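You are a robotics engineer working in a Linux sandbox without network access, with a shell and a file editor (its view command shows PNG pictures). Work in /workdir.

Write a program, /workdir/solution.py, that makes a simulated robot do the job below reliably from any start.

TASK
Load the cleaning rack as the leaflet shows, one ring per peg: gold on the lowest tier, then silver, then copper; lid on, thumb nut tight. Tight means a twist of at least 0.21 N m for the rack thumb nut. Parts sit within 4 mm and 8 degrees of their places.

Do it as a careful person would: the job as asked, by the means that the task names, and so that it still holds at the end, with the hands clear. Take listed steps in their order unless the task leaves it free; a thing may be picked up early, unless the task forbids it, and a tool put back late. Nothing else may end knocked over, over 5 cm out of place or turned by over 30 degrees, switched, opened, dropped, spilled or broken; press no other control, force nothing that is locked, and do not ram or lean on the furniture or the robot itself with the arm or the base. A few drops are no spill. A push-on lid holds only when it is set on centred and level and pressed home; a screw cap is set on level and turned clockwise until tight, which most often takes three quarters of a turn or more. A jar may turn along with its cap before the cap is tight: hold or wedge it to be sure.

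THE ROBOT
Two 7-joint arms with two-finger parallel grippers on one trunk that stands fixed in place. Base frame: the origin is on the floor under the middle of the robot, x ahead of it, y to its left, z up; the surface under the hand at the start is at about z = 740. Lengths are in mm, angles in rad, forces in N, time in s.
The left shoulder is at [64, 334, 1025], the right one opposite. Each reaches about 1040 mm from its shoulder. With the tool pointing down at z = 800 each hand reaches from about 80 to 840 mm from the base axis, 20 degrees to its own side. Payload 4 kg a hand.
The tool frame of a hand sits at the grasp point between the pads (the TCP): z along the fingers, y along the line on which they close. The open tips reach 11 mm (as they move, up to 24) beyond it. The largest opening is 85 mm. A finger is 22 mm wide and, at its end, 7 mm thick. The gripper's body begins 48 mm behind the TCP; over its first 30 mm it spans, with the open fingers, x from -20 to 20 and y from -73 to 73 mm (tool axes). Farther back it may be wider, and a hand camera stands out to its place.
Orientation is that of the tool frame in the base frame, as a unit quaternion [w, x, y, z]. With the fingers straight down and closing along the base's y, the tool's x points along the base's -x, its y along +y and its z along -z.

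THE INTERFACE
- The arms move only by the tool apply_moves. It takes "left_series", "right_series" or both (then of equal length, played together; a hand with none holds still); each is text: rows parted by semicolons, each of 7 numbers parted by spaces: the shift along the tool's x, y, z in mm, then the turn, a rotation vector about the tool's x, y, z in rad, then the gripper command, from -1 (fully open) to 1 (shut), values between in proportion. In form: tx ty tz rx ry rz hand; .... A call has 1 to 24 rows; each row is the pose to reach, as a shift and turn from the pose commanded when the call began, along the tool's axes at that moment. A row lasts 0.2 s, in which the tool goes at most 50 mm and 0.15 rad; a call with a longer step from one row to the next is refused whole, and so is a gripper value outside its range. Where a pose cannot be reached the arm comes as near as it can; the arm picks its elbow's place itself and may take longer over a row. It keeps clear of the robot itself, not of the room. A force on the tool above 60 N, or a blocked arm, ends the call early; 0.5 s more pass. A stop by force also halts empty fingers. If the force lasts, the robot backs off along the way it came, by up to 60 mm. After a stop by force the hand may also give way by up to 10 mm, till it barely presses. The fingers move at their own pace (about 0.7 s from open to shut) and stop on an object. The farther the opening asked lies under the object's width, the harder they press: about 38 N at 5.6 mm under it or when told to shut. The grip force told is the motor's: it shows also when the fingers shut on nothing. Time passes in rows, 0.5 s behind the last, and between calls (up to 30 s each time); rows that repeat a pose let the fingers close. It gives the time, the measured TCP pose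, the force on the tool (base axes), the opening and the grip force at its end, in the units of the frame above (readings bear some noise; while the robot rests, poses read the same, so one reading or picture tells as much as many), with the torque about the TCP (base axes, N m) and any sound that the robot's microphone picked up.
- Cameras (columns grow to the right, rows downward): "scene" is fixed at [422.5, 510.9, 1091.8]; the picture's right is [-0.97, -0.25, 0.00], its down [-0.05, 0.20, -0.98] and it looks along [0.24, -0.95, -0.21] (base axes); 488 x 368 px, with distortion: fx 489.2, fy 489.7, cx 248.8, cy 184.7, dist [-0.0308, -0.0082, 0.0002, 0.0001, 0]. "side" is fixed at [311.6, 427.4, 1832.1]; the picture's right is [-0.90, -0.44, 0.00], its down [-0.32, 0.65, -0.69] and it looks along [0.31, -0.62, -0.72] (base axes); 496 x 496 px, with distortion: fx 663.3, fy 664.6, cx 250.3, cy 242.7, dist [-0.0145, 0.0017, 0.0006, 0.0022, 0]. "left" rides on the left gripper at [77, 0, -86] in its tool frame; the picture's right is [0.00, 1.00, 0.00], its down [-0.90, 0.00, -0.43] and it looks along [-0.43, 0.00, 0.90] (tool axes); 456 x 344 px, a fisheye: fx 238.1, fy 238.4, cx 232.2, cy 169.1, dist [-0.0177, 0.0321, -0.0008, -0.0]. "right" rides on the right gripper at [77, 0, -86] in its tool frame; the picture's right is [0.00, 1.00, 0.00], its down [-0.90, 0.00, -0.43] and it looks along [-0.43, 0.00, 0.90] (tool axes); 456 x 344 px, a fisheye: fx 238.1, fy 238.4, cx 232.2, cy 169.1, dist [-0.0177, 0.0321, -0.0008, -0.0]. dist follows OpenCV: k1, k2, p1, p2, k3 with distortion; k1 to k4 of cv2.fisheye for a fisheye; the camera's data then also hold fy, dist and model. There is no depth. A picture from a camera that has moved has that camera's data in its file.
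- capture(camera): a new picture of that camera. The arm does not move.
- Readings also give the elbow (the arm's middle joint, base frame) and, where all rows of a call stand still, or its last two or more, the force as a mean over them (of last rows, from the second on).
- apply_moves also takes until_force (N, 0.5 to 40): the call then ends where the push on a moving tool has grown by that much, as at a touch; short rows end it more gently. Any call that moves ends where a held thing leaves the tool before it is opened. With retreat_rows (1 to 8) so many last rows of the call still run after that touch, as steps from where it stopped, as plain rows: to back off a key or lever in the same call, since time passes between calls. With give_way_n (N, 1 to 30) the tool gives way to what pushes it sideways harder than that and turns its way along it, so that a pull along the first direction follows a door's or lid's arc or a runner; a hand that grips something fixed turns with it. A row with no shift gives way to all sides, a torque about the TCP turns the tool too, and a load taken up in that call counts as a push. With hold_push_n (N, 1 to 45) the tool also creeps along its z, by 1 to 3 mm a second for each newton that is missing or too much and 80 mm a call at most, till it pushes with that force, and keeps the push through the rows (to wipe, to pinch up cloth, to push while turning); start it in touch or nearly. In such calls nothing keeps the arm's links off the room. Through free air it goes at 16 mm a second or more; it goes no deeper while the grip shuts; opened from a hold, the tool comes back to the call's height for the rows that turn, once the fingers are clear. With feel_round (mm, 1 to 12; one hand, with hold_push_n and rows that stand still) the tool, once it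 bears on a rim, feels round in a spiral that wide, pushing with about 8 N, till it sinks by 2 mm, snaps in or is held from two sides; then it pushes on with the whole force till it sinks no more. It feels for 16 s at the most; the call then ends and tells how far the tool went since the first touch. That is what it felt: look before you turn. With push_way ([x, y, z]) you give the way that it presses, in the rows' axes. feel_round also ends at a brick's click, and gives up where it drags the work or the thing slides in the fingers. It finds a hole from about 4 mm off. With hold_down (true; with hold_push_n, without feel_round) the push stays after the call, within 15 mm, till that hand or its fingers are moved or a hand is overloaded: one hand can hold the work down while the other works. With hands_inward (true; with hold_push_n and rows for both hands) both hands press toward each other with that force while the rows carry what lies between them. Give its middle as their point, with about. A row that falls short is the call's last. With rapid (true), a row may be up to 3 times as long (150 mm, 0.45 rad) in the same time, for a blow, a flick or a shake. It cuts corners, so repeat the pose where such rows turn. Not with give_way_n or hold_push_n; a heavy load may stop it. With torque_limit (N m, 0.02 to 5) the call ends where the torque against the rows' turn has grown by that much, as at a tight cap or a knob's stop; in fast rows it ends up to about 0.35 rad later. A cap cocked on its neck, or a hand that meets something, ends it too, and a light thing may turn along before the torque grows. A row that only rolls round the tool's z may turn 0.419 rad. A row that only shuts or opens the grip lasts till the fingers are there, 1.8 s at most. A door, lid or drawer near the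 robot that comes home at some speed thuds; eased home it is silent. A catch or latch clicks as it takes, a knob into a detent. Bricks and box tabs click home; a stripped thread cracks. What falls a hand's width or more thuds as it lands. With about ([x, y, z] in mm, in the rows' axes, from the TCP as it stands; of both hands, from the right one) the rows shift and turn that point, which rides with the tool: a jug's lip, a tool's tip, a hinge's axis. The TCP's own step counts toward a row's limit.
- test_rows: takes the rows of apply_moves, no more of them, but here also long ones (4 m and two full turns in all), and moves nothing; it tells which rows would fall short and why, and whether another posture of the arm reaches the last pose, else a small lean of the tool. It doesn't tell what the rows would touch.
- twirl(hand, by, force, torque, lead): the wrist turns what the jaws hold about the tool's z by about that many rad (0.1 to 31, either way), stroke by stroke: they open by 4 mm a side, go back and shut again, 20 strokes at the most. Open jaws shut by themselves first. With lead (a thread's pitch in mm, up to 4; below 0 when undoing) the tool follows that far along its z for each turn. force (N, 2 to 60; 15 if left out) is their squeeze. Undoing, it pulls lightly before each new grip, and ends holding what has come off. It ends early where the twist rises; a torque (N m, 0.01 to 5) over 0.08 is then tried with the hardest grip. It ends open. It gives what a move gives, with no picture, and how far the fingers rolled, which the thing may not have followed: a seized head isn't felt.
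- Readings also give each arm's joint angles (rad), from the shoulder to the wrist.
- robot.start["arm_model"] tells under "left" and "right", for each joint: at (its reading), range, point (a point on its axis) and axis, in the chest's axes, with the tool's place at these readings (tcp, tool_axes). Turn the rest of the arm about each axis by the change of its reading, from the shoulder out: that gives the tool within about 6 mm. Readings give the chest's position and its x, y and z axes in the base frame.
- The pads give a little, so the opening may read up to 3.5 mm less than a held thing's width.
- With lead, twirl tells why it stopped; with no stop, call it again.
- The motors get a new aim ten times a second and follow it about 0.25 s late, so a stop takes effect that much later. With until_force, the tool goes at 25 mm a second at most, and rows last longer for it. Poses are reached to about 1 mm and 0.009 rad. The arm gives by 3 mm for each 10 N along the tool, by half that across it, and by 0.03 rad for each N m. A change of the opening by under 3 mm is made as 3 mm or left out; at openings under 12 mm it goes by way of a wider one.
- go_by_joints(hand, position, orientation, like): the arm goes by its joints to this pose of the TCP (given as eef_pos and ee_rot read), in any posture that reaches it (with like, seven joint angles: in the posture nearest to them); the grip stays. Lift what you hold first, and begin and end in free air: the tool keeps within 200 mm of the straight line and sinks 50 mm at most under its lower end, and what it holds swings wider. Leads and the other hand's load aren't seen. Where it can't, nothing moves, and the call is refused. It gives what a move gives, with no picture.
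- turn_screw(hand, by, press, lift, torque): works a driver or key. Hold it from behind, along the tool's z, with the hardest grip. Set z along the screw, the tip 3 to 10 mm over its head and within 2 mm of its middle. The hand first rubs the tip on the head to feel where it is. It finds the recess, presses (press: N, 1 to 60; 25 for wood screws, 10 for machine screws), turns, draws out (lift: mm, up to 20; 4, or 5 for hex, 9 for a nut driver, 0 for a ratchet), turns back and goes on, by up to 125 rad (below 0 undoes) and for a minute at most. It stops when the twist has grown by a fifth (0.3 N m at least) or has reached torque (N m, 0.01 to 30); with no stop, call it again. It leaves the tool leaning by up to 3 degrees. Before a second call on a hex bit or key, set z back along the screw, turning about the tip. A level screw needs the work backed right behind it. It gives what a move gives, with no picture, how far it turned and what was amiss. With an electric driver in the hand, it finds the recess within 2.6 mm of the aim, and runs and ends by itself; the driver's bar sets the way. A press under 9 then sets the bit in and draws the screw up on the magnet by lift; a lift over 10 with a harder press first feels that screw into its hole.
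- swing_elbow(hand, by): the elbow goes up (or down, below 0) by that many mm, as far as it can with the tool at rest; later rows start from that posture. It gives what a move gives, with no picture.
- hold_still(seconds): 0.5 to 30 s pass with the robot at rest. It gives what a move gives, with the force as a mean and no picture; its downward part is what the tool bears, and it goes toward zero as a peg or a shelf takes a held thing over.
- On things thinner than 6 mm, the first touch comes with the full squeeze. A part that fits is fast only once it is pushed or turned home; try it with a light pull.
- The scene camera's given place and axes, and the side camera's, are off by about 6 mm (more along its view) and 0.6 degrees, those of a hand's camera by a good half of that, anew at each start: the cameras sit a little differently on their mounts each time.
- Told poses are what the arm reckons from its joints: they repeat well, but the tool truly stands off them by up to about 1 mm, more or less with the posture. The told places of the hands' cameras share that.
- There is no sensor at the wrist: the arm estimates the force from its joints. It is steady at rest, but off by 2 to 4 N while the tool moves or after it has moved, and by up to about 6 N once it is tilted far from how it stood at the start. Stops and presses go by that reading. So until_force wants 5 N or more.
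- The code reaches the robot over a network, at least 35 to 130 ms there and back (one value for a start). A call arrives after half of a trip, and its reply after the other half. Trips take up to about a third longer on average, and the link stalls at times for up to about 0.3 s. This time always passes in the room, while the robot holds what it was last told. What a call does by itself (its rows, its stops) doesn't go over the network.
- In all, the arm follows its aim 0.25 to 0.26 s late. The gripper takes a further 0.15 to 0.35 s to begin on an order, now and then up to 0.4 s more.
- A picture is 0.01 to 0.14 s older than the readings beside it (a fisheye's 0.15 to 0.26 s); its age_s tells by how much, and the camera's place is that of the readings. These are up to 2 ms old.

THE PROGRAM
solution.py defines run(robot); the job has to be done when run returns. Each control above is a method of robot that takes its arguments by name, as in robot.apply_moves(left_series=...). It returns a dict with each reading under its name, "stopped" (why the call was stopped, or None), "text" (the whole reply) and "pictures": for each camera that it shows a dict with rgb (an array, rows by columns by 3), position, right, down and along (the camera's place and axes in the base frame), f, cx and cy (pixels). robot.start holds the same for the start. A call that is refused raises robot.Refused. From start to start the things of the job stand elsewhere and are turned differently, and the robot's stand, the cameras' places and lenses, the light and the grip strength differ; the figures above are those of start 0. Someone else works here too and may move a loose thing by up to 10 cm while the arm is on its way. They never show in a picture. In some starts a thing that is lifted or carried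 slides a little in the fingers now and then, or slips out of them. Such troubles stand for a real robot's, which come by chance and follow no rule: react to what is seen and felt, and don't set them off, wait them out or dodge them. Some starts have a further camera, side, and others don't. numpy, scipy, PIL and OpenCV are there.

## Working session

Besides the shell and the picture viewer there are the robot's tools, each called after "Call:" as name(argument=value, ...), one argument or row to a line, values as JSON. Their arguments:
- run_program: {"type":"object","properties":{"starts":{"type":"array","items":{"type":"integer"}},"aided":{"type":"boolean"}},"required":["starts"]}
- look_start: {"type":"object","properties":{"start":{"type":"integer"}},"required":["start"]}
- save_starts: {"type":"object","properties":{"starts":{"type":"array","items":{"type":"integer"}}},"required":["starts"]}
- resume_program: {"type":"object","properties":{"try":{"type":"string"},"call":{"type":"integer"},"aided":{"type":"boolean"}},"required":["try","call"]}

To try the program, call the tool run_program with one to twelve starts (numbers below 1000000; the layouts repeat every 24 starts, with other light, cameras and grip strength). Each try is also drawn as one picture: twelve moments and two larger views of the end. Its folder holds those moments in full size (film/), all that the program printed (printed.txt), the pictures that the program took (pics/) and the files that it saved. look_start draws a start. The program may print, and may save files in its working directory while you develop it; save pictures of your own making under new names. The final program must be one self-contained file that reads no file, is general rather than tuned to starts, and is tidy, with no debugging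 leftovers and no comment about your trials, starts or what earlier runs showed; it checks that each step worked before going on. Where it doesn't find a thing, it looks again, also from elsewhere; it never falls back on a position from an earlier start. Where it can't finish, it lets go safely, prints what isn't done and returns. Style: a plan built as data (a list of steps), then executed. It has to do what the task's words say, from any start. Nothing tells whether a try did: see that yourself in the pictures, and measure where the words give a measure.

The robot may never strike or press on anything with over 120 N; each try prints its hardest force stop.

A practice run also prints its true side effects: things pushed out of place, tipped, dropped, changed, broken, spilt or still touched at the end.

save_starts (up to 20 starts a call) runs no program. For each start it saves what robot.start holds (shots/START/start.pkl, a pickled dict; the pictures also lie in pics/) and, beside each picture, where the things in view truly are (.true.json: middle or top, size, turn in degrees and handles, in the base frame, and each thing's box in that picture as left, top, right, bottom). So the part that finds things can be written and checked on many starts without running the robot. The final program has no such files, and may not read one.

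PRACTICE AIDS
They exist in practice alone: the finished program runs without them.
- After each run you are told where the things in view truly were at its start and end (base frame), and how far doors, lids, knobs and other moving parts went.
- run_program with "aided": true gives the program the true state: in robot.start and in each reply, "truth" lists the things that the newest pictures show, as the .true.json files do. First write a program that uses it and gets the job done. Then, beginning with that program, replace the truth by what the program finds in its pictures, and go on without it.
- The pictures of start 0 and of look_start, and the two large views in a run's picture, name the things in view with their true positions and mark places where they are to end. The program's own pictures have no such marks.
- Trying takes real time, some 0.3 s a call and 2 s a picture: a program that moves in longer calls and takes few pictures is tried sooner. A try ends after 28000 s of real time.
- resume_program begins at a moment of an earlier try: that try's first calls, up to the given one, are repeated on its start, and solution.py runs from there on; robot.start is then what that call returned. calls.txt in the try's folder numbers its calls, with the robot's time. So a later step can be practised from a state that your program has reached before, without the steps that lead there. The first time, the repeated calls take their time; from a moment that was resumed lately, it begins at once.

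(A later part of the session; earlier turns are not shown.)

```bash
cd /workdir; cat src/f_job.py
```

```text
class Job:
    def __init__(self, robot):
        self.robot, self.hand = robot, Hand(robot)
        self.loose, self.posts, self.surveys = [], [], 0
        self.rack, self.rod, self.layers, self.free_pegs, self.nut_on = None, None, 0, [], False
        self.load = None  # the part in the hand, with its place in tool axes and its turn from the heading
        self.turn_below, self.turns, self.tightness, self.attempt = 0.0, 0.0, 0.0, 0

    # Looking

    def remaining(self, name):
        tiers = min(self.layers, 3)
        used = {'tier': tiers, 'lid': self.layers - tiers, 'nut': self.nut_on, 'ring': 3 * tiers - len(self.free_pegs)}
        return KINDS[name].count - used[name] - (self.load is not None and self.load.kind == name)

    def survey(self):
        """Finds the rack and the loose parts, from other viewpoints each time."""
        shift, swing = 35 * spoke(137.0 * self.surveys), 20 * np.sin(2.0 * self.surveys)
        self.surveys += 1
        racks, seen = [], {name: [] for name in KINDS if self.remaining(name) > 0}
        for x, y in ((540, -560), (700, -560), (700, -380), (700, -200), (540, -200), (540, -380)):
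            eye = np.array([x, y, 0]) + shift
            view = self.hand.look_from(eye, radial(eye) + swing, 25)
            ahead = eye + 70 * spoke(radial(eye) + swing)
            racks += spot_rack(view, ahead, 210, self.layers)
            for name in seen:
                seen[name] += KINDS[name].spot(view, at(ahead, KINDS[name].floors[0]), 210)
        lids = merge(seen.get('lid', []))[:1]
        racks = [rack for rack in merge(racks) if all(apart(rack.place, lid.place) > 40 for lid in lids)]
        if not racks:
            raise Setback('the rack is not in sight')
        self.rack = racks[0]
        heights = np.linspace(TABLE, seat(self.layers), 5)
        self.loose = [part for name in seen for part in merge(
            part for part in seen[name]
            if min(apart(part.at_height(z), self.rack.place) for z in heights) > BASE_RADIUS)[:self.remaining(name) + self.attempt]]
        if self.layers == 0:
            self.posts = [part.place for part in self.loose if part.kind == 'ring'][:KINDS['ring'].count]

    def calibrate(self):
        """Finds how the camera sits on the hand from several views of one tier."""
        tier = max((part for part in self.loose if part.kind == 'tier'), default=None,
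                   key=lambda part: min(apart(part.place, self.rack.place), 250) - abs(apart(part.place, SHOULDER) - 620) / 4)
        if tier is None:
            raise Setback('no tier is in sight')
        sightings = []
        for swing, lean, height in ((0, 25, 310), (0, LEAN, 185), (55, 30, 190), (0, 15, 200), (-55, 30, 190)):
            view = self.hand.look_from(tier.place, radial(tier.place) + swing, lean, TABLE + height)
            seen = self.sight(view, tier, 20)
            if seen is None:
                raise Setback('the tier is not where it was')
            rim = seen.place + PLATE / 2 * UP
            sightings.append((view, view.pixel(rim), view.grain(rim)))

        def misses(x):
            return np.concatenate([(view.remount(x[:6]).pixel(at(x[6:], rim[2])) - pixel) * grain / 0.25
                                   for view, pixel, grain in sightings] + [x[:6] / [3, 3, 5, 0.006, 0.006, 0.006]])

        fit = least_squares(misses, np.r_[np.zeros(6), rim[:2]], x_scale=[1, 1, 1, 0.01, 0.01, 0.01, 1, 1])
        if np.abs(fit.fun[:-6]).max() > 3:
            raise Setback('the views of the tier disagree')
        self.hand.mount = fit.x[:6]

    def sight(self, view, part, reach):
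        kind = KINDS[part.kind]
        return clearest([seen for z in kind.floors for seen in kind.spot(view, at(part.place, z), reach)], 0.18)

    def inspect(self, heading=None):
        """Looks straight down on the rack and notes where it stands and what it holds."""
        for _ in range(3):
            near = self.rack.place
            view = self.hand.look_from(near, radial(near) if heading is None else heading, 12)
            tops = ((layers, clearest(spot_rack(view, near, 20, layers), least))
                    for layers, least in ((4, 0.45), (3, 0.35), (2, 0.35), (1, 0.35), (0, 0.25)))
            layers, top = next(((layers, top) for layers, top in tops if top), (None, None))
            if top is None:
                raise Setback('the rack is not where it was')
            self.rack, self.layers = top, layers
            if apart(near, top.place) < 5:
                break
        tips = [tip.place for tip in discs(view, view.rgb, 'rod', at(top.place, ROD_TOP), -1, 2, [ROD_RADIUS])
                if tip.score > 0.3 and apart(tip.place, top.place) < 1.3]
        nut = clearest([nut for z in (0, THREAD_LENGTH) for nut in spot_nuts(view, at(top.place, seat(4) + z), 4)], 0.35)
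        self.nut_on = layers == 4 and nut is not None
        self.rod = nut.place if self.nut_on else tips[0] if tips else top.place
        self.free_pegs = []
        if top.kind == 'tier':
            plate = blueness(view, top.place + PLATE * UP, 12, 42)
            self.free_pegs = [peg for peg in top.turn + np.array([0, 120, 240]) if blueness(
                view, top.place + PEG_ORBIT * spoke(peg) + (PLATE + RING_HEIGHT) * UP, 9.3, 10.7, 50) > 0.55 * plate]

    # Planning

    def things(self, but=None, rack=None):
        """What stands on the bench, as upright cylinders (middle, radius, top)."""
        rack = self.rack.place if rack is None else rack
        others = [(part.place, KINDS[part.kind].radius, part.place[2] + KINDS[part.kind].height) for part in self.loose]
        others += [(post, HUB_RADIUS, TABLE + POST_HEIGHT) for post in self.posts]
        return [(rack, BASE_RADIUS, seat(self.layers)), (rack, ROD_RADIUS, ROD_TOP)] + [
            thing for thing in others if but is None or 12 < apart(thing[0], but.place) < 120]

    def best_heading(self, part, cost=lambda heading: 0.0, rack=None, least_gap=3):
        """Heading from which the hand gets at the part most freely, or None."""
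        kind, things, rated = KINDS[part.kind], self.things(part, rack), []
        for swing in range(-75, 76, 5):
            heading = radial(part.place) + swing
            axes = attitude(heading, LEAN)
            place = part.place + kind.grip * UP - axes @ lowest_corner(kind.width)
            if within_reach(place, axes) and within_reach(at(place, CRUISE), axes):
                gap = clearance(place, axes, kind.width + 14, things)
                if gap > least_gap:
                    rated.append((min(gap, 18) - (swing / 30 - 1.5 * np.sin(2 * self.attempt)) ** 2 - cost(heading), heading))
        return max(rated)[1] if rated else None

    def free_spots(self, near, radius, things):
        """Places on the mat with that much room round them, the nearest first."""
        spots = level_grid(at(near, TABLE), 240, 5).reshape(-1, 3)
        free = (spots[:, :2] > [570, -560]).all(1) & (spots[:, :2] < [820, -160]).all(1)
        for middle, size, _ in things + [(post, 38, 0) for post in self.posts]:
            free &= np.linalg.norm((spots - middle)[:, :2], axis=1) > radius + size
        return sorted(spots[free], key=lambda spot: apart(spot, near))

    def heading_for(self, turn_in_hand, name):
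        """Heading over the rack that lines a tier's pegs, or the lid's holes, up with the pegs below."""
        ahead = radial(self.rack.place)
        aim = self.rack.turn if self.layers else ahead
        return ahead + {'tier': wrap(aim - turn_in_hand - ahead, 120), 'lid': wrap(aim - turn_in_hand - ahead, 60)}.get(name, 0)

    def nearest_peg(self):
        """Heading that faces the rod across the handiest free peg, counted from straight ahead."""
        return min((wrap(peg + 180 - radial(self.rack.place)) for peg in self.free_pegs), key=abs)

    # Handling

    def pinch(self, point, heading, width, leeway=0.0):
        """Takes hold with the fingertips at the point, or up to the leeway above it if they touch down there."""
        hand, axes = self.hand, attitude(heading, LEAN)
        place = point - axes @ lowest_corner(width)
        hand.open(width + 14)
        if hand.miss(at(place, hand.place[2]), axes) > 15:
            hand.travel(place + 20 * UP, axes)
        if not hand.lower(hand.place[2] - place[2], 5, 10, place - hand.place):
            if hand.place[2] > place[2] + leeway:
                raise Setback('the fingers met something')
            hand.go((hand.place + UP, axes))
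        hand.open(0)
        if abs(hand.opening - width) > 3:
            raise Setback('the grip missed')

    def let_go(self, spread=14):
        self.hand.open(min(self.hand.opening + spread, 85))
        self.load = None
        self.hand.rise()

    def pinpoint(self, part, heading):
        """Looks at a loose part from afar, then from just above it with the hand open; tells whether it is there."""
        hand, kind, axes = self.hand, KINDS[part.kind], attitude(heading, LEAN)
        hand.grip = 1 - 2 * (kind.width + 14) / 85
        ahead = radial(part.place)
        first = self.sight(hand.look_from(part.place - 70 * spoke(ahead), ahead, 25), part, 20)
        if first is None and part.score > 0.5:
            raise Setback(f'the {part.kind} is not where it was')
        first = first or part
        hand.travel(at(first.place, kind.floors[0] + kind.grip + 32) - axes @ lowest_corner(kind.width), axes)
        second = self.sight(hand.look(), first, 10)
        if second is None:
            return False
        z = second.place[2] + second.higher
        z = next((floor for floor in kind.floors if -3.5 < z - floor < 5), max(z, TABLE))
        part.place, part.turn, part.metal = second.at_height(z), second.turn, second.metal
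        return True

    def fetch(self, name, metal=None):
        """Picks up a loose part, unless the hand holds one already."""
        if self.load is not None:
            return
        hand, kind, ahead = self.hand, KINDS[name], radial(self.rack.place)
        for part in sorted((part for part in self.loose if part.kind == name), key=lambda part: (
                part.metal != metal, apart(part.place, self.rack.place) if name == 'tier' else -part.score)):
            heading = self.best_heading(part, lambda h: ((self.heading_for(part.turn - h, name) - ahead) / 30) ** 2)
            if heading is not None:
                if self.pinpoint(part, heading) and part.metal == metal:
                    self.pinch(part.place + kind.grip * UP, heading, kind.width, PAD_HEIGHT + 1)
                    self.loose.remove(part)
                    underside = at(part.place, (hand.place + hand.axes @ lowest_corner(kind.width))[2] - kind.grip)
                    self.load = replace(part, place=hand.axes.T @ (underside - hand.place), turn=part.turn - heading)
                    return hand.rise()
        raise Setback(f'no {metal or "loose"} {name} can be taken')

    def underside(self):
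        return self.hand.place + self.hand.axes @ self.load.place

    def regard(self):
        """Looks at the load and notes how it sits in the fingers now; a ring is too small to show its height."""
        hand, view, name = self.hand, self.hand.look(), self.load.kind
        slides = (0,) if name == 'ring' else (0, 6, 12, -6)
        seen = clearest([seen for slide in slides for seen in KINDS[name].spot(view, self.underside() - slide * UP, 8)], 0.18)
        if seen is None:
            self.put_down()
            raise Setback(f'the {name} sits badly in the fingers')
        z, expected = seen.place[2] + seen.higher, self.underside()[2]
        place = seen.at_height(expected if name == 'ring' or abs(z - expected) < 2.5 else z)
        self.load.place, self.load.turn = hand.axes.T @ (place - hand.place), seen.turn - bearing(hand.axes[:, 0])
        return view

    def carry(self, point, heading):
        """Brings the middle of the load's underside to the point, and looks."""
        axes = attitude(heading, LEAN)
        self.hand.travel(point - axes @ self.load.place, axes)
        return self.regard()

    def put_down(self):
        """Sets the load down on a free spot."""
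        hand, radius = self.hand, max(KINDS[self.load.kind].radius, 30)
        spots = self.free_spots(self.rack.place - 150 * spoke(radial(self.rack.place)), radius + 12, self.things())
        for spot in spots[::5]:
            heading = self.best_heading(replace(self.load, place=spot))
            if heading is not None:
                axes = attitude(heading, LEAN)
                hand.travel(spot + 35 * UP - axes @ self.load.place, axes)
                hand.lower(38, 4, 7)
                return self.let_go()
        raise Setback('there is no room to put the part down')

    def thread(self, rest):
        """Lowers the load over the rod until it rests at that height, and lets go."""
        hand, name = self.hand, self.load.kind
        leeway = 2.5 if name == 'nut' else 4.0

        def gap():
            return self.underside()[2] - rest

        self.inspect(self.heading_for(self.load.turn, name))
        for _ in range(3):
            heading = self.heading_for(self.load.turn, name)
            self.carry(at(self.rod, CRUISE + (attitude(0, LEAN) @ self.load.place)[2]), heading)
            if abs(wrap(self.heading_for(self.load.turn, name) - heading, 60)) < 2.5:
                break
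        hand.lower(self.underside()[2] - ROD_TOP - 5, 5, 10, self.rod - self.underside())
        for _ in range(4):
            for goal, step in ((max(ROD_TOP - 18, rest - 4), 1.2), (rest - 4, 5)):
                if gap() > leeway and self.underside()[2] > goal + 2 and not hand.lower(self.underside()[2] - goal, step, 7):
                    break
            if abs(gap()) > 2.5:
                self.regard()
            if gap() <= leeway:
                self.layers, self.turn_below = self.layers + (name != 'nut'), self.rack.turn
                return self.let_go(16)
            hand.send(np.zeros((2, 6)), hold_push_n=8, feel_round=3, push_way=(hand.axes.T @ -UP).tolist())
        raise Setback(f'the {name} does not go down the rod')

    def recover(self):
        """Frees the hand and takes stock again."""
        hand = self.hand
        if self.load is None or hand.opening < KINDS[self.load.kind].width - 4:
            self.let_go(10)
        hand.rise()
        hand.unwind()
        self.survey()

    # Steps

    def make_ready(self):
        start = pose_of(self.robot.start, 'left')
        rows = [[*start[1].T @ (place - start[0]), 0, 0, 0, -1] for place, _ in line(start, (LEFT_HOME, start[1]), 40)]
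        self.robot.apply_moves(left_series=series(rows))
        self.hand.unwind()

    def stack(self, layers):
        self.fetch('lid' if layers == 4 else 'tier')
        self.thread(seat(layers - 1))

    def has_layers(self, layers):
        self.inspect()
        return self.layers == layers

    def turn_top(self, angle):
        """Turns the top layer on the rod by its hub."""
        hand = self.hand
        hub = self.rack.place + (KINDS[self.rack.kind].grip + 2) * UP
        headings = radial(hub) + np.linspace(-angle / 2, angle / 2, 21)
        self.pinch(hub, headings[0], 2 * HUB_RADIUS)
        grip = hand.axes.T @ (at(hub, hand.place[2]) - hand.place)
        path = [(at(hub, hand.place[2] + 1.5) - attitude(h, LEAN) @ grip, attitude(h, LEAN)) for h in headings]
        hand.go(*path, (path[-1][0] - 1.5 * UP, path[-1][1]))
        self.let_go()
        self.inspect()

    def line_up(self):
        """Turns the top layer in line with the tier under it."""
        for _ in range(2 if self.layers > 1 else 0):
            off = wrap(self.turn_below - self.rack.turn, 120 if self.rack.kind == 'tier' else 60)
            if abs(off) > 4:
                self.turn_top(off)

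    def load_peg(self, metal, _):
        if abs(self.nearest_peg()) > 75:
            if self.load is not None:
                self.put_down()
            self.turn_top(-120 * np.sign(self.nearest_peg()))
        self.fetch('ring', metal)
        self.inspect(radial(self.rack.place) + self.nearest_peg())
        if abs(self.nearest_peg()) > 80:
            raise Setback('no free peg is within reach')
        heading = radial(self.rack.place) + self.nearest_peg()
        view = self.carry(self.rack.place - PEG_ORBIT * spoke(heading) + (PLATE + 26) * UP, heading)
        tier = clearest(spot_tiers(view, self.rack.place, 6), 0.25)
        if tier is None:
            raise Setback('the rack is not where it was')
        peg = tier.place + PEG_ORBIT * spoke(heading + 180 + wrap(tier.turn - heading - 180, 120))
        self.hand.lower(24.5, 3, 7, peg - self.underside())
        if self.underside()[2] > tier.place[2] + PEG_HEIGHT - 8:
            raise Setback('the ring does not go down the peg')
        self.let_go(9)

    def has_rings(self, _, count):
        self.inspect()
        return 3 - len(self.free_pegs) >= count

    def make_room(self):
        """Shifts the rack if an upright hand could not reach it, or if it shields the nut."""
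        nuts = [part for part in self.loose if part.kind == 'nut']

        def suits(place, margin):
            return apart(place, SHOULDER) < 686 - margin and all(
                self.best_heading(nut, rack=place, least_gap=4 + margin) is not None for nut in nuts)

        if suits(self.rod, 0):
            return
        hand, heading = self.hand, radial(self.rod)
        spots = self.free_spots(self.rod, BASE_RADIUS + 2, self.things()[2:])
        spot = next((spot for spot in spots if suits(spot, 4)), None)
        if spot is None:
            raise Setback('there is no room for the rack')
        self.pinch(at(self.rod, seat(4) + 2.5), heading, 2 * ROD_RADIUS)
        lifted = hand.place + 5 * UP
        hand.go((lifted, hand.axes), (lifted + at(spot - self.rod, 0), hand.axes), step=5, until_force=15)
        hand.lower(6, 1, 7)
        self.let_go()
        self.rack.place = at(spot, self.rack.place[2])
        self.inspect()

    def start_nut(self):
        if self.load is None:
            self.make_room()
        self.fetch('nut')
        self.thread(seat(4) + THREAD_LENGTH)
        self.turns = 0.0

    def has_nut(self):
        self.inspect()
        return self.nut_on

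    def stroke(self):
        """Turns the gripped nut till the wrist runs out or the twist has risen well; gives the twist then read."""
        hand, floor = self.hand, self.hand.place[2] - 6
        hand.roll(0, 1, rest=5, hold_push_n=PRESS)
        idle, twist, taut = hand.twist, 0.0, 0.0
        while hand.joints[6] > -2.2 and hand.place[2] > floor and twist < 1.8 * TIGHT and taut < 0.3:
            free_run = min(2 * np.pi * (THREAD_LENGTH / PITCH - 0.4 - self.turns), hand.joints[6] + 2.3, 3.5)
            angle = 0.06 if twist > 0.5 * TIGHT else max(free_run, 0.17)
            hand.roll(angle, 0.2, rest=5, hold_push_n=PRESS)
            if hand.stopped:
                raise Setback(hand.stopped)
            self.turns += angle / (2 * np.pi)
            taut += angle * (twist > 0.85 * TIGHT)
            twist = hand.twist - idle
        hand.roll(0, 1, rest=8, hold_push_n=PRESS)
        return hand.twist

    def tighten(self):
        """Screws the nut down in strokes, pressing on it so that the rack does not turn along."""
        hand, height = self.hand, seat(4) + 28
        hand.open(45)
        hand.travel(at(self.rod, height), attitude(radial(self.rod), 0))
        for _ in range(14):
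            hand.roll(hand.joints[6] - 2.3, 0.4, lift=height - hand.place[2])
            hand.open(0)
            if abs(hand.opening - 2 * NUT_RADIUS) > 3:
                raise Setback('the grip missed the nut')
            held = self.stroke()
            hand.open(45)
            hand.roll(0, 1, rest=8)
            self.tightness = held - hand.twist
            if self.tightness >= SURELY_TIGHT:
                break
        hand.rise()

    def is_tight(self):
        return self.has_nut() and self.tightness >= SURELY_TIGHT - 0.015 * self.attempt

    def withdraw(self):
        if self.load is not None:
            self.put_down()
        self.let_go()
        self.hand.travel(HOME, attitude(0, 25))
```

```bash
cd /workdir; cat src/g_plan.py src/e_bench.py src/z_dev.py; cat tools/build.py
```

```text
@dataclass(frozen=True)
class Step:
    goal: str
    act: object
    done: object = None
    details: tuple = ()


PLAN = [
    Step('hands ready', Job.make_ready),
    Step('parts found', Job.survey),
    Step('camera calibrated', Job.calibrate),
    Step('parts located', Job.survey),
    *(step for layers, metal in enumerate(('gold', 'silver', 'copper'), 1) for step in (
        Step(f'tier {layers} on the rod', Job.stack, Job.has_layers, (layers,)),
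        *(Step(f'{metal} ring {count} on its peg', Job.load_peg, Job.has_rings, (metal, count)) for count in (1, 2, 3)),
        Step(f'tier {layers} in line', Job.line_up))),
    Step('lid on', Job.stack, Job.has_layers, (4,)),
    Step('lid in line', Job.line_up),
    Step('thumb nut on the rod', Job.start_nut, Job.has_nut),
    Step('thumb nut tight', Job.tighten, Job.is_tight),
]
ATTEMPTS = 6


def carry_out(job, step):
    for job.attempt in range(ATTEMPTS):
        try:
            if job.attempt:
                job.recover()
                if step.done and step.done(job, *step.details):
                    return True
            step.act(job, *step.details)
            if step.done is None or step.done(job, *step.details):
                return True
            raise Setback('the check failed')
        except (Setback, job.robot.Refused) as trouble:
            print(f'{step.goal}: not yet ({trouble})')
    return False


def run(robot):
    job = Job(robot)
    undone = list(PLAN)
    while undone and carry_out(job, undone[0]):
        undone.pop(0)
    try:
        job.withdraw()
    except (Setback, robot.Refused) as trouble:
        print(f'The hand could not withdraw: {trouble}')
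    if undone:
        print('Not done: ' + ', '.join(step.goal for step in undone))
    else:
        print(f'The rack is loaded and the nut took {job.tightness:.2f} N m.')


@dataclass(frozen=True)
class Kind:
    spot: object
    count: int
    radius: float
    height: float
    floors: tuple  # heights at which its underside may lie, the usual one first
    grip: float  # height of the fingertips above its underside
    width: float  # thickness at the grip


KINDS = {
    'tier': Kind(spot_tiers, 3, TIER_RADIUS, TIER_HEIGHT, (TABLE,), 14.0, 2 * HUB_RADIUS),
    'lid': Kind(spot_lids, 1, TIER_RADIUS, LID_HEIGHT, (TABLE,), 6.0, 2 * HUB_RADIUS),
    'nut': Kind(spot_nuts, 1, NUT_RADIUS, NUT_HEIGHT, (TABLE, TABLE + PAD_HEIGHT), 5.0, 2 * NUT_RADIUS),
    'ring': Kind(spot_rings, 9, RING_RADIUS, RING_HEIGHT, (TABLE + POST_HEIGHT, TABLE + PAD_HEIGHT, TABLE), 1.0, 2 * RING_RADIUS),
}


def seat(layers):
    """Height at which the next part rests on a rack with so many layers."""
    return TABLE + BASE_HEIGHT + TIER_HEIGHT * min(layers, 3) + LID_HEIGHT * (layers == 4)


def spot_rack(view, centre, reach, layers):
    """Sightings of the uppermost layer of a rack with so many layers."""
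    spot = (spot_stands, spot_tiers, spot_tiers, spot_tiers, spot_lids)[layers]
    return spot(view, at(centre, seat(layers - 1) if layers else TABLE), reach)


def clearest(sightings, least=0.0):
    return max((part for part in sightings if part.score > least), key=lambda part: part.score, default=None)


def merge(sightings):
    """One part for each cluster of sightings on the bench, the surest first."""
    clusters = []
    for part in sorted(sightings, key=lambda part: -part.score):
        if (part.place[:2] > BENCH[0]).all() and (part.place[:2] < BENCH[1]).all():
            home = next((cluster for cluster in clusters if apart(cluster[0].place, part.place) < 16), None)
            clusters.append([part]) if home is None else home.append(part)
    parts = [replace(cluster[0], score=np.linalg.norm([part.score for part in cluster[:3]])) for cluster in clusters]
    return sorted((part for part in parts if part.score > 0.22), key=lambda part: -part.score)


import sys, pickle, functools, traceback, time
np.set_printoptions(precision=1, suppress=True, linewidth=220)
DEV = dict(truth=[], clock=0.0, calls=0, depth=0, job=None, looks=0)
KEYS = ('stand', 'tier', 'lid', 'nut', 'ring')


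def _fmt(x):
    if isinstance(x, Part):
        t = _near(x)
        e = '' if t is None else ' e%s' % (x.place - at(t['centre'], t['foot_top_z'][0]))
        return '%s%s %.2f h%.1f t%.0f%s' % (x.metal or x.kind, x.place, x.score, x.higher, x.turn, e)
    if isinstance(x, (float, np.floating)): return '%.2f' % x
    if isinstance(x, (list, tuple)): return '(' + ', '.join(map(_fmt, x)) + ')'
    if isinstance(x, View): return 'v'
    if callable(x): return 'f'
    return str(x)


def _near(p):
    T = [t for t in DEV['truth'] if p.kind in t['name'] and any(k in t['name'] for k in ('rack', 'peg tier', 'plain'))]
    t = min(T, key=lambda t: np.linalg.norm(at(t['centre'], t['foot_top_z'][0]) - p.place), default=None)
    return t if t and apart(t['centre'], p.place) < 25 else None


def log(*a):
    with open('out.txt', 'a') as f:
        print('%5.0f #%d' % (DEV['clock'], DEV['calls']), ' ' * DEV['depth'] + ' '.join(map(_fmt, a)), file=f)


class Proxy:
    def __init__(s, robot):
        s._r = robot; s.start = robot.start; s.Refused = robot.Refused; s.known = {}

    def __getattr__(s, name):
        def call(**kw):
            try:
                r = getattr(s._r, name)(**kw)
            except s._r.Refused as e:
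                log('REFUSED', name, str(e)[:300]); raise
            DEV['calls'] += 1; DEV['clock'] = r.get('clock', DEV['clock'])
            if name == 'capture':
                DEV['truth'] = r.get('truth') or []
                h = DEV['job'].hand; pic = dict(r['pictures']['right']); pic['rgb'] = cv2.imencode('.png', pic['rgb'])[1]
                with open('looks.pkl', 'ab') as f:
                    pickle.dump(dict(tag=DEV.get('tag'), pic=pic, p=h.place, R=h.axes, w=h.opening, truth=DEV['truth'], mount=h.mount, call=DEV['calls']), f)
                DEV['looks'] += 1
            else:
                extra = [l[:200] for l in r['text'].split('\n') if l and not l.startswith(('left', 'right_', 'chest', 'clock', 'right joints', 'truth'))]
                p, R = pose_of(r, 'right')
                with open('moves.txt', 'a') as f:
                    print('%6.1f #%d' % (r['clock'], DEV['calls']), DEV.get('tag'), 'n', kw.get('right_series', '').count(';') + 1, p, 'h %.0f l %.0f' % (wrap(bearing(R[:, 0]) - radial(p)), np.degrees(np.arccos(min(1, -R[2, 2])))),
                          'q', np.degrees(r['right_joint angles']).round().astype(int), 'f', np.array(r['right_contact_force']), 'mz', r['right_moment'][2], 'w', r['right_gripper_width'], r['right_gripper_force'],
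                          {k: v for k, v in kw.items() if 'series' not in k and k not in ('push_way', 'like', 'position', 'orientation')} or '', r['stopped'] or '', extra or '', file=f)
                if (r['stopped'] and 'until_force' not in kw) or [l for l in extra if not l.startswith('stopped')]:
                    log('NOTE', r['stopped'] or '', str(extra)[:300])
            return r
        return call


def _trace(cls, name, after=None, show=True):
    fn = getattr(cls, name)

    @functools.wraps(fn)
    def wrapped(self, *a, **k):
        old = DEV.get('tag'); DEV['tag'] = name if cls is Job and name not in ('sight',) else old
        DEV['depth'] += 1
        try:
            r = fn(self, *a, **k)
        finally:
            DEV['depth'] -= 1; DEV['tag'] = old
        if show: log(name, *(after(self, r, *a) if after else (*a, '->', r)))
        return r
    setattr(cls, name, wrapped)


def _rod(j):
    t = [t for t in DEV['truth'] if 'rack stand' in t['name']]
    return (j.rod - t[0]['centre'])[:2] if t else ''


def _rackstate(j):
    return [(t['name'].split()[-2 if 'ring' in t['name'] else -1], t['foot_top_z'][0], t['yaw'], t['tilt']) for t in DEV['truth'] if apart(t['centre'], j.rack.place) < 40][-4:]


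_trace(Job, 'survey', lambda j, r: ('rack', j.rack, [(p.metal or p.kind, int(p.place[0]), int(p.place[1]), round(float(p.score), 1)) for p in j.loose]))
_trace(Job, 'calibrate', lambda j, r: (j.hand.mount[:3], 1000 * j.hand.mount[3:]))
_trace(Job, 'sight', lambda j, r, *a: (r,))
_trace(Job, 'inspect', lambda j, r, *a: ('L', j.layers, j.rack, 'rod', (j.rod - j.rack.place)[:2], 'e', _rod(j), 'free', len(j.free_pegs), 'nut', j.nut_on))
_trace(Job, 'pinpoint', lambda j, r, p, h: (p, 'swing', wrap(h - radial(p.place))))
_trace(Job, 'regard', lambda j, r, *a: (replace(j.load, place=j.underside()), 'hold', j.load.place, 'tilt', (_near(replace(j.load, place=j.underside())) or {}).get('tilt')))
_trace(Job, 'pinch', lambda j, r, *a: (j.hand.opening,))
_trace(Hand, 'lower', lambda h, r, d, *a: (np.array(a[2])[:2] if a[2:] else '', d, r, 'z', h.place[2]))
for _n in ('put_down', 'recover', 'turn_top', 'make_room', 'thread'): _trace(Job, _n, lambda j, r, *a: ())
for _n in ('stack', 'load_peg', 'start_nut', 'make_ready', 'withdraw', 'line_up'): _trace(Job, _n, show=False)
_trace(Hand, 'unwind', lambda h, r: (np.degrees(h.joints).round(),))
_trace(Job, 'tighten', lambda j, r: ('turns', j.turns, 'tightness', j.tightness))
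PLAN = [replace(s, act=getattr(Job, s.act.__name__)) for s in PLAN]
_carry_out, _run, _print, _init = carry_out, run, print, Job.__init__


def _newinit(self, robot):
    _init(self, robot); DEV['job'] = self
    if RESUME: RESUME(self)


Job.__init__ = _newinit


def carry_out(job, step):
    log('==', step.goal)
    with open('states.pkl', 'ab') as f:
        pickle.dump((step.goal, DEV['calls'], {k: ([vars(p) for p in v] if k == 'loose' else vars(v) if isinstance(v, Part) else v) for k, v in vars(job).items() if k not in ('robot', 'hand')}, job.hand.mount, job.hand.grip), f)
    return _carry_out(job, step)


def print(*a, **k):
    _print(*a, **k)
    if 'file' not in k: log('PRINT', *a)


def run(robot):
    t = time.process_time()
    try:
        _run(Proxy(robot))
    except Exception:
        log('CRASH', traceback.format_exc()); raise
    log('END looks', DEV['looks'], 'cpu', time.process_time() - t)


RESUME = None
"""build.py [final] | build.py resume RUN 'goal' """
import sys,glob,pickle
src=''.join(open(f).read() for f in sorted(glob.glob('/workdir/src/[a-y]_*.py')))
mode=sys.argv[1] if len(sys.argv)>1 else 'dev'
if mode!='final': src+=open('/workdir/src/z_dev.py').read()
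if mode=='resume':
    f=open(glob.glob(f'/workdir/runs/{sys.argv[2]}*/states.pkl')[0],'rb')
    while True:
        st=pickle.load(f)
        if st[0]==sys.argv[3]: break
    print('call',st[1])
    src+=f'''
def RESUME(job):
    goal, calls, state, job.hand.mount, job.hand.grip = pickle.loads({pickle.dumps(st)!r})
    for k, v in state.items():
        setattr(job, k, [Part(**p) for p in v] if k == 'loose' else Part(**v) if isinstance(v, dict) else v)
    DEV['calls'] = calls
    del PLAN[:[s.goal for s in PLAN].index(goal)]
'''
open('/workdir/solution.py','w').write(src); compile(src,'solution.py','exec'); print(mode,len(src.splitlines()),'lines')
```

```bash
cd /workdir; cat src/b_view.py src/c_spot.py; cat tools/around.sh tools/mv.sh tools/show.py tools/ed.py; cat off.py
```

```text
class View:
    """A picture of the hand's fisheye camera, with its mount error taken out."""

    def __init__(self, picture, opening, mount):
        self.rgb = picture['rgb'].astype(np.float32)
        self.blue = self.rgb[..., 2] - self.rgb[..., 0]
        self.grey = self.rgb.mean(2)
        self.focal = np.array([picture['f'], picture.get('fy', picture['f'])])
        self.middle = np.array([picture['cx'], picture['cy']])
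        self.dist = np.r_[picture['dist'][3::-1], 1.0]
        self.told_place = np.array(picture['position'], float)
        u, _, vt = np.linalg.svd(np.array([picture[k] for k in ('right', 'down', 'along')]).T)
        self.told_axes = u @ vt
        self.remount(mount)
        self.slack = 2.0 if mount.any() else 4.0
        self.clear = self._unhidden(opening)

    def remount(self, mount):
        self.place = self.told_place + self.told_axes @ mount[:3]
        self.axes = self.told_axes @ turn(mount[3:])
        return self

    def pixel(self, points):
        q = (np.asarray(points, float) - self.place) @ self.axes
        side = np.hypot(q[..., 0], q[..., 1]) + 1e-9
        angle = np.arctan2(side, q[..., 2])
        return q[..., :2] * (angle * np.polyval(self.dist, angle ** 2) / side)[..., None] * self.focal + self.middle

    def _unhidden(self, opening):
        """Mask of the pixels that neither the gripper nor the lens rim covers."""
        tool = self.told_axes @ np.array([[0, 1, 0], [-0.902, 0, -0.431], [-0.431, 0, 0.902]])
        tcp = self.told_place - tool @ CAMERA
        half, tip = opening / 2, tip_reach(opening)
        hulls = [[(x, y, z) for x in (-20, 20) for y in (-30, 0, 30) for z in (-52, -100)]]
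        for s in (-1, 1):
            hulls.append([(x, s * y, z) for x in (-11, 11) for y, z in
                          ((half, tip), (half + 8, tip), (half, tip - 40), (half + 15, tip - 40))])
            hulls.append([(x, s * y, z) for x in (-19, 19) for y, z in
                          ((half + 1, tip - 40), (half + 25, tip - 43), (6, -70), (62, -70))])
        hidden = np.zeros(self.grey.shape, np.uint8)
        for hull in hulls:
            cv2.fillConvexPoly(hidden, cv2.convexHull(self.pixel(tcp + np.array(hull) @ tool.T).astype(np.int32)), 1)
        rows, columns = np.indices(hidden.shape)
        hidden[np.hypot(columns - self.middle[0], rows - self.middle[1]) > 1.08 * self.focal[0]] = 1
        return 1.0 - cv2.dilate(hidden, np.ones((5, 5), np.uint8)).astype(np.float32)

    def sample(self, image, points):
        """Values of the image at a 2D array of points, and which of them are in sight."""
        uv = self.pixel(points).astype(np.float32)
        return (cv2.remap(image, uv, None, cv2.INTER_CUBIC, borderMode=cv2.BORDER_REPLICATE),
                cv2.remap(self.clear, uv, None, cv2.INTER_LINEAR) > 0.99)

    def grain(self, point):
        """Size of a pixel at that point."""
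        return np.linalg.norm(point - self.place) / self.focal[0]

    def slant(self, point):
        """The line of sight through the point, per unit of height."""
        return (point - self.place) / (point[2] - self.place[2])


def level_grid(centre, half, step):
    line = np.arange(-half, half + step / 2, step)
    x, y = np.meshgrid(line, line)
    return np.asarray(centre) + np.stack([x, y, np.zeros_like(x)], -1)


def find_circles(view, image, centre, reach, radii, count=1):
    """Level circles near the centre, best first, as (middle, share of the outline that is an edge)."""
    step = min(0.8 * view.grain(centre), max(radii) / 8)
    grid = level_grid(centre, reach + max(radii) + 3 * step, step)
    plan, seen = view.sample(image, grid)
    plan = cv2.GaussianBlur(plan, (0, 0), 0.8)
    gx, gy = (np.atleast_3d(cv2.Sobel(plan, -1, *way, scale=1 / 8)) for way in ((1, 0), (0, 1)))
    seen = cv2.erode(seen.astype(np.float32), np.ones((3, 3)))
    weight = seen / ((gx * gx + gy * gy).mean(2) + 1.5 ** 2)
    offsets = level_grid(np.zeros(3), (int(max(radii) / step) + 2) * step, step)
    distance, angle = np.hypot(offsets[..., 0], offsets[..., 1]), np.arctan2(offsets[..., 1], offsets[..., 0])
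    band = sum(np.exp(-((distance - r) / step) ** 2) / r for r in radii).astype(np.float32)
    band /= band.sum()

    def gather(field, kernel):
        return cv2.filter2D(field, -1, kernel.astype(np.float32), borderType=cv2.BORDER_CONSTANT)

    score = (gather((gx * gx - gy * gy).mean(2) * weight, band * np.cos(2 * angle))
             + gather((2 * gx * gy).mean(2) * weight, band * np.sin(2 * angle))) / np.maximum(gather(seen, band), 0.6)
    score[np.hypot(grid[..., 0] - centre[0], grid[..., 1] - centre[1]) > reach] = -1
    found = []
    for _ in range(count):
        best = np.unravel_index(score.argmax(), score.shape)
        found.append((grid[best], float(score[best])))
        cv2.circle(score, best[::-1], int(1.5 * max(radii) / step), -1, -1)
    return found


def fit_circle(view, image, centre, radii, reach=2.0):
    """Refines a level circle; gives its middle, how much larger it is, and the share of the outline that fits."""
    grain = view.grain(centre)
    ways = spoke(np.arange(0.0, 360.0, 4.0))
    terms = np.c_[ways[:, :2], np.ones(len(ways))]
    grown = 0.0
    for window in (max(reach, 2 * grain), 2 * grain, 1.5 * grain):
        offsets = np.linspace(-window, window, 33)
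        strength, seen = 0.0, True
        for radius in radii:
            points = centre + (radius + grown + offsets)[None, :, None] * ways[:, None]
            (outer, a), (inner, b) = (view.sample(image, points + s * grain * ways[:, None]) for s in (0.6, -0.6))
            strength = strength + np.linalg.norm(np.atleast_3d(outer - inner), axis=2)
            seen = seen & (a & b).all(1)
        peak = strength.argmax(1)
        good = seen & (peak > 0) & (peak < len(offsets) - 1) & (strength.max(1) > 4)
        if good.sum() < 12:
            return centre, grown, 0.0
        trust = good * np.sqrt(np.minimum(strength.max(1) / np.median(strength.max(1)[good]), 1.5))
        miss = offsets[peak]
        for scale in (4.0, 2.0, 1.0, 0.7, 0.5, 0.5):
            w = trust / np.sqrt(1 + (miss / (scale * grain)) ** 4)
            shift = np.linalg.lstsq(np.r_[terms * w[:, None], 0.1 * np.eye(3)], np.r_[offsets[peak] * w, 0, 0, 0], None)[0]
            miss = offsets[peak] - terms @ shift
        centre, grown = centre + at(shift, 0), grown + shift[2]
    return centre, grown, float((good & (np.abs(miss) < 0.6 * grain)).sum() / max(seen.sum(), 0.5 * len(ways)))


def match_holes(view, image, centre, holes, period):
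    """Turn (degrees) at which the drain holes fit best."""
    angles = np.arange(0.0, period, 0.5)
    spots = np.stack([centre + r * spoke(angles + a) for r, a in holes], 1)
    around = 2.0 + 1.2 * view.grain(centre)
    value, seen = view.sample(image, spots)
    rim = np.stack([view.sample(image, spots + around * spoke(a))[0] for a in range(0, 360, 45)])
    dip = np.sort(rim, 0)[1] - value
    score = (np.clip(dip / (np.abs(dip) + 8), 0, 1) * seen).sum(1) / np.maximum(seen.sum(1), len(holes) / 2)
    best = angles[score.argmax()]
    near = np.maximum(score - 0.6 * score.max(), 0) * (np.abs(wrap(angles - best, period)) < 5)
    return best + (near @ wrap(angles - best, period)) / (near.sum() + 1e-9)


def colours(view, centre, inner, outer):
    """Colours of a level band round the centre; a single black one if it is hidden."""
    values, seen = view.sample(view.rgb, centre + np.linspace(inner, outer, 6)[:, None, None] * spoke(np.arange(0, 360, 6.0)))
    return values[seen].clip(0) if seen.mean() > 0.25 else np.zeros((1, 3))


def tint(view, centre, inner, outer):
    return np.median(colours(view, centre, inner, outer), 0)


def blueness(view, centre, inner, outer, percentile=75):
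    band = colours(view, centre, inner, outer) + 1
    return np.percentile(np.log(band[:, 2] / band[:, 0]), percentile)


def ridge(view, centre, inner, outer):
    """Share of a level band that stands out both from what lies inside it and from what lies round it."""
    radii = (inner + outer) / 2 + np.array([-1, 0, 1]) * (0.62 * (outer - inner) + 1.3 * view.grain(centre))
    (inside, band, around), seen = view.sample(view.rgb, centre + radii[:, None, None] * spoke(np.arange(0, 360, 6.0)))
    contrast = np.sqrt(((band - inside) * (band - around)).sum(1).clip(0))[seen.all(0)]
    return float((contrast / (contrast + 8)).sum() / max(len(contrast), 36))


@dataclass(eq=False)
class Part:
    kind: str
    place: np.ndarray  # middle of the underside
    score: float
    slant: np.ndarray  # line of sight
    higher: float = 0.0  # how much higher than its place its apparent size puts it
    turn: float = 0.0  # bearing of a peg, or of an inner hole of the lid
    metal: str = None

    def at_height(self, z):
        return self.place + self.slant * (z - self.place[2])


def discs(view, image, kind, centre, rise, reach, radii, count=1):
    """Parts near the centre that show a level circle of that size so far above their underside."""
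    found = []
    for guess, edge in find_circles(view, image, centre + rise * UP, reach, radii, count if reach > 2 * max(radii) else 1):
        if edge > 0.25:
            middle, grown, share = fit_circle(view, image, guess, radii)
            score = edge * share * np.exp(-(grown / max(view.slack, 3 * view.grain(middle) * (kind == 'ring'))) ** 2)
            higher = grown / (np.mean(radii) + grown) * (view.place[2] - middle[2])
            found.append(Part(kind, middle - rise * UP, score, view.slant(middle), higher))
    return [part for part in found if part.score > 0.1]


def spot_stands(view, centre, reach):
    return [stand for stand in discs(view, view.rgb, 'stand', centre, BASE_HEIGHT - 0.5, reach, [BASE_RADIUS - 0.8], 6)
            if blueness(view, stand.place + BASE_HEIGHT * UP, 12, 42) < BLUE]


def spot_tiers(view, centre, reach):
    return [replace(tier, turn=match_holes(view, view.blue, tier.place + PLATE * UP, TIER_HOLES, 120))
            for tier in discs(view, view.blue, 'tier', centre, PLATE / 2, reach, [TIER_RADIUS], 4)
            if blueness(view, tier.place + PLATE * UP, 12, 42) > BLUE]


def spot_nuts(view, centre, reach):
    found = []
    for nut in discs(view, view.rgb, 'nut', centre, NUT_HEIGHT - 1, reach, [NUT_RADIUS], 12):
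        face, around = (tint(view, nut.place + (NUT_HEIGHT - 1) * UP, *band) for band in ((6, 12), (19, 23)))
        if face.max() < 1.5 * face.min() and face.sum() < 0.65 * around.sum():
            found.append(replace(nut, higher=nut.higher + 1))
    return found


def spot_rings(view, centre, reach):
    found, rise = [], RING_HEIGHT - 0.5
    for ring in discs(view, view.rgb, 'ring', centre, rise, reach, [RING_BORE, RING_RADIUS], 14):
        red, green, blue = tint(view, ring.place + rise * UP, 9.5, 10.5)
        if blue < 1.7 * red:
            ring.metal = 'silver' if red - blue < 0.38 * red else 'gold' if green - blue > 0.48 * (red - blue) else 'copper'
            ring.score *= 0.45 + 0.55 * ridge(view, ring.place + rise * UP, RING_BORE, RING_RADIUS)
            found.append(ring)
    return found


def spot_lids(view, centre, reach):
    """Finds the lid by its holes and its bore, as its white rim may not stand out from the bench."""
    step = 0.7 * view.grain(centre)
    grid = level_grid(centre + PLATE * UP, reach + TIER_RADIUS, step)
    plan, seen = view.sample(view.grey, grid)
    dots = cv2.morphologyEx(plan, cv2.MORPH_BLACKHAT, np.ones((2 * int(3.5 / step) + 1,) * 2, np.uint8))
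    seen = cv2.erode(seen.astype(np.float32), np.ones((5, 5)))
    dots = cv2.GaussianBlur(np.clip(dots - 4, 0, None) / (dots + 20), (0, 0), 0.7 / step) * seen
    edge = int(LID_HOLES[-1][0] / step) + 1
    span = len(grid) - 2 * edge

    def gather(field, angle, inward=0.0):
        corners = (np.round((radius - inward) * spoke(angle + hole)[:2] / step).astype(int) + edge for radius, hole in LID_HOLES)
        return sum(field[row:row + span, column:column + span] for column, row in corners)

    angles = np.arange(0, 60, 2.5)
    scores = np.stack([(gather(dots, a) - gather(dots, a, 6.0)) / np.maximum(gather(seen, a), 12) for a in angles])
    hub = view.sample(view.grey, grid + (LID_HEIGHT - PLATE) * UP)[0]
    bore = cv2.morphologyEx(hub, cv2.MORPH_BLACKHAT, np.ones((2 * int(7 / step) + 1,) * 2, np.uint8))
    scores += 0.3 * np.clip(cv2.GaussianBlur(bore, (0, 0), 1.5 / step) / 70 - 1.2, 0, 1)[edge:edge + span, edge:edge + span]
    best, row, column = np.unravel_index(scores.argmax(), scores.shape)
    middle, angle = grid[row + edge, column + edge], angles[best]
    for _ in range(3):
        terms, misses = [np.diag([0.05, 0.05, 0.05, 2.0])], [np.zeros(4)]
        for radius, hole in LID_HOLES:
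            offsets = grid[row:row + 2 * edge, column:column + 2 * edge] - middle - radius * spoke(angle + hole)
            weight = dots[row:row + 2 * edge, column:column + 2 * edge] ** 2 * (np.linalg.norm(offsets, axis=2) < 3.5)
            trust = np.sqrt(weight.max())
            terms.append(trust * np.c_[np.eye(2), np.radians(radius) * spoke(angle + hole + 90)[:2], radius * spoke(angle + hole)[:2]])
            misses.append(trust * np.tensordot(weight, offsets, 2)[:2] / (weight.sum() + 1e-9))
        shift = np.linalg.lstsq(np.vstack(terms), np.concatenate(misses), None)[0]
        middle, angle = middle + at(shift, 0), angle + shift[2]
    higher = shift[3] * (view.place[2] - middle[2]) + PLATE / 2
    return [Part('lid', middle - PLATE * UP, float(scores.max()), view.slant(middle), higher, angle)] if scores.max() > 0.1 else []
#!/bin/bash
# around.sh RUN PATTERN [before] [after] [max]
sed -E 's/ +/ /g; s/\[ /[/g' runs/$1/out.txt | grep -B${3:-8} -A${4:-0} -m${5:-9} -E "$2" | cut -c1-${W:-150}
#!/bin/bash
# mv.sh RUN first last
sed -E 's/ +/ /g; s/\[ /[/g' runs/$1/moves.txt | awk -v a=$2 -v b=$3 '{n=substr($2,2)+0; if(n>=a&&n<=b) print}' | cut -c1-${W:-230}
"""show.py RUN:call[,call..] ... raw pictures taken at or next after these calls; C=crop"""
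exec(open('tools/off.py').read())
import os
ims=[];lab=[]
for a in sys.argv[1:]:
    r,cs=a.split(':'); L=load(r)
    for c in cs.split(','):
        l=next(l for l in L if l['call']>=int(c)); im=l['pic']['rgb']
        if os.environ.get('C'): im=im[90:344,90:370]
        ims.append(im); lab.append('%s #%d'%(r[4:],l['call']))
mont(ims,int(os.environ.get('N',3)),float(os.environ.get('S',1)),'view/m.png',lab)
def sub(f,a,b):
    f='/workdir/src/'+f; s=open(f).read(); assert s.count(a)==1,(f,s.count(a),a); open(f,'w').write(s.replace(a,b))
def between(f,a,b,new):
    f='/workdir/src/'+f; s=open(f).read(); i=s.index(a); j=s.index(b,i) if b else len(s); open(f,'w').write(s[:i]+new+s[j:])cat: off.py: No such file or directory
```

Call:
resume_program(
  try="022_start6",
  call=356,
  aided=true,
)

```text
start 6: the program ran to its end; ended at 2156 s after 747 calls; force stops 0; side effects: none; picture: runs/026_start6/film.png
truly, at the start (base frame, mm): cleaning rack stand middle [725.0, -393.0, 807.0], turned -107.0 degrees; peg tier middle [528.0, -530.0, 756.0], turned -77.0 degrees; plain gold ring middle [640.0, -178.0, 760.0], turned -90.0 degrees; plain gold ring middle [695.0, -282.0, 760.0], turned -90.0 degrees; plain gold ring middle [750.0, -230.0, 760.0], turned -90.0 degrees; peg tier middle [671.0, -532.0, 756.0], turned -80.0 degrees; plain silver ring middle [640.0, -230.0, 760.0], turned -90.0 degrees; plain silver ring middle [695.0, -178.0, 760.0], turned -90.0 degrees; plain silver ring middle [750.0, -282.0, 760.0], turned -90.0 degrees; peg tier middle [815.0, -589.0, 756.0], turned -29.0 degrees; plain copper ring middle [640.0, -282.0, 760.0], turned -90.0 degrees; plain copper ring middle [695.0, -230.0, 760.0], turned -90.0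 degrees; plain copper ring middle [750.0, -178.0, 760.0], turned -90.0 degrees; rack lid middle [583.0, -386.0, 749.0], turned -61.0 degrees; rack thumb nut middle [829.0, -292.0, 749.0], turned -67.0 degrees; rouge bar middle [585.0, -65.0, 767.0], turned -96.0 degrees
truly, at the end (base frame, mm): cleaning rack stand middle [733.0, -385.0, 807.0], turned 157.0 degrees; peg tier middle [733.0, -385.0, 829.0], turned 107.0 degrees; plain gold ring middle [763.0, -374.0, 759.0], turned 64.0 degrees; plain gold ring middle [711.0, -365.0, 759.0], turned -130.0 degrees; plain gold ring middle [728.0, -416.0, 759.0], turned -57.0 degrees; peg tier middle [734.0, -385.0, 767.0], turned 108.0 degrees; plain silver ring middle [762.0, -377.0, 790.0], turned 62.0 degrees; plain silver ring middle [727.0, -416.0, 790.0], turned -58.0 degrees; plain silver ring middle [711.0, -364.0, 790.0], turned -115.0 degrees; peg tier middle [733.0, -385.0, 798.0], turned 107.0 degrees; plain copper ring middle [727.0, -416.0, 821.0], turned -38.0 degrees; plain copper ring middle [711.0, -365.0, 821.0], turned -158.0 degrees; plain copper ring middle [762.0, -376.0, 821.0], turned 86.0 degrees; rack lid middle [733.0, -386.0, 853.0], turned -134.0 degrees; rack thumb nut middle [733.0, -385.0, 871.0], turned 161.0 degrees; rouge bar middle [585.0, -65.0, 767.0], turned -96.0 degrees
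thumb nut tight: not yet (the check failed)
thumb nut tight: not yet (the check failed)
thumb nut tight: not yet (the check failed)
The rack is loaded and the nut took 0.30 N m.
```

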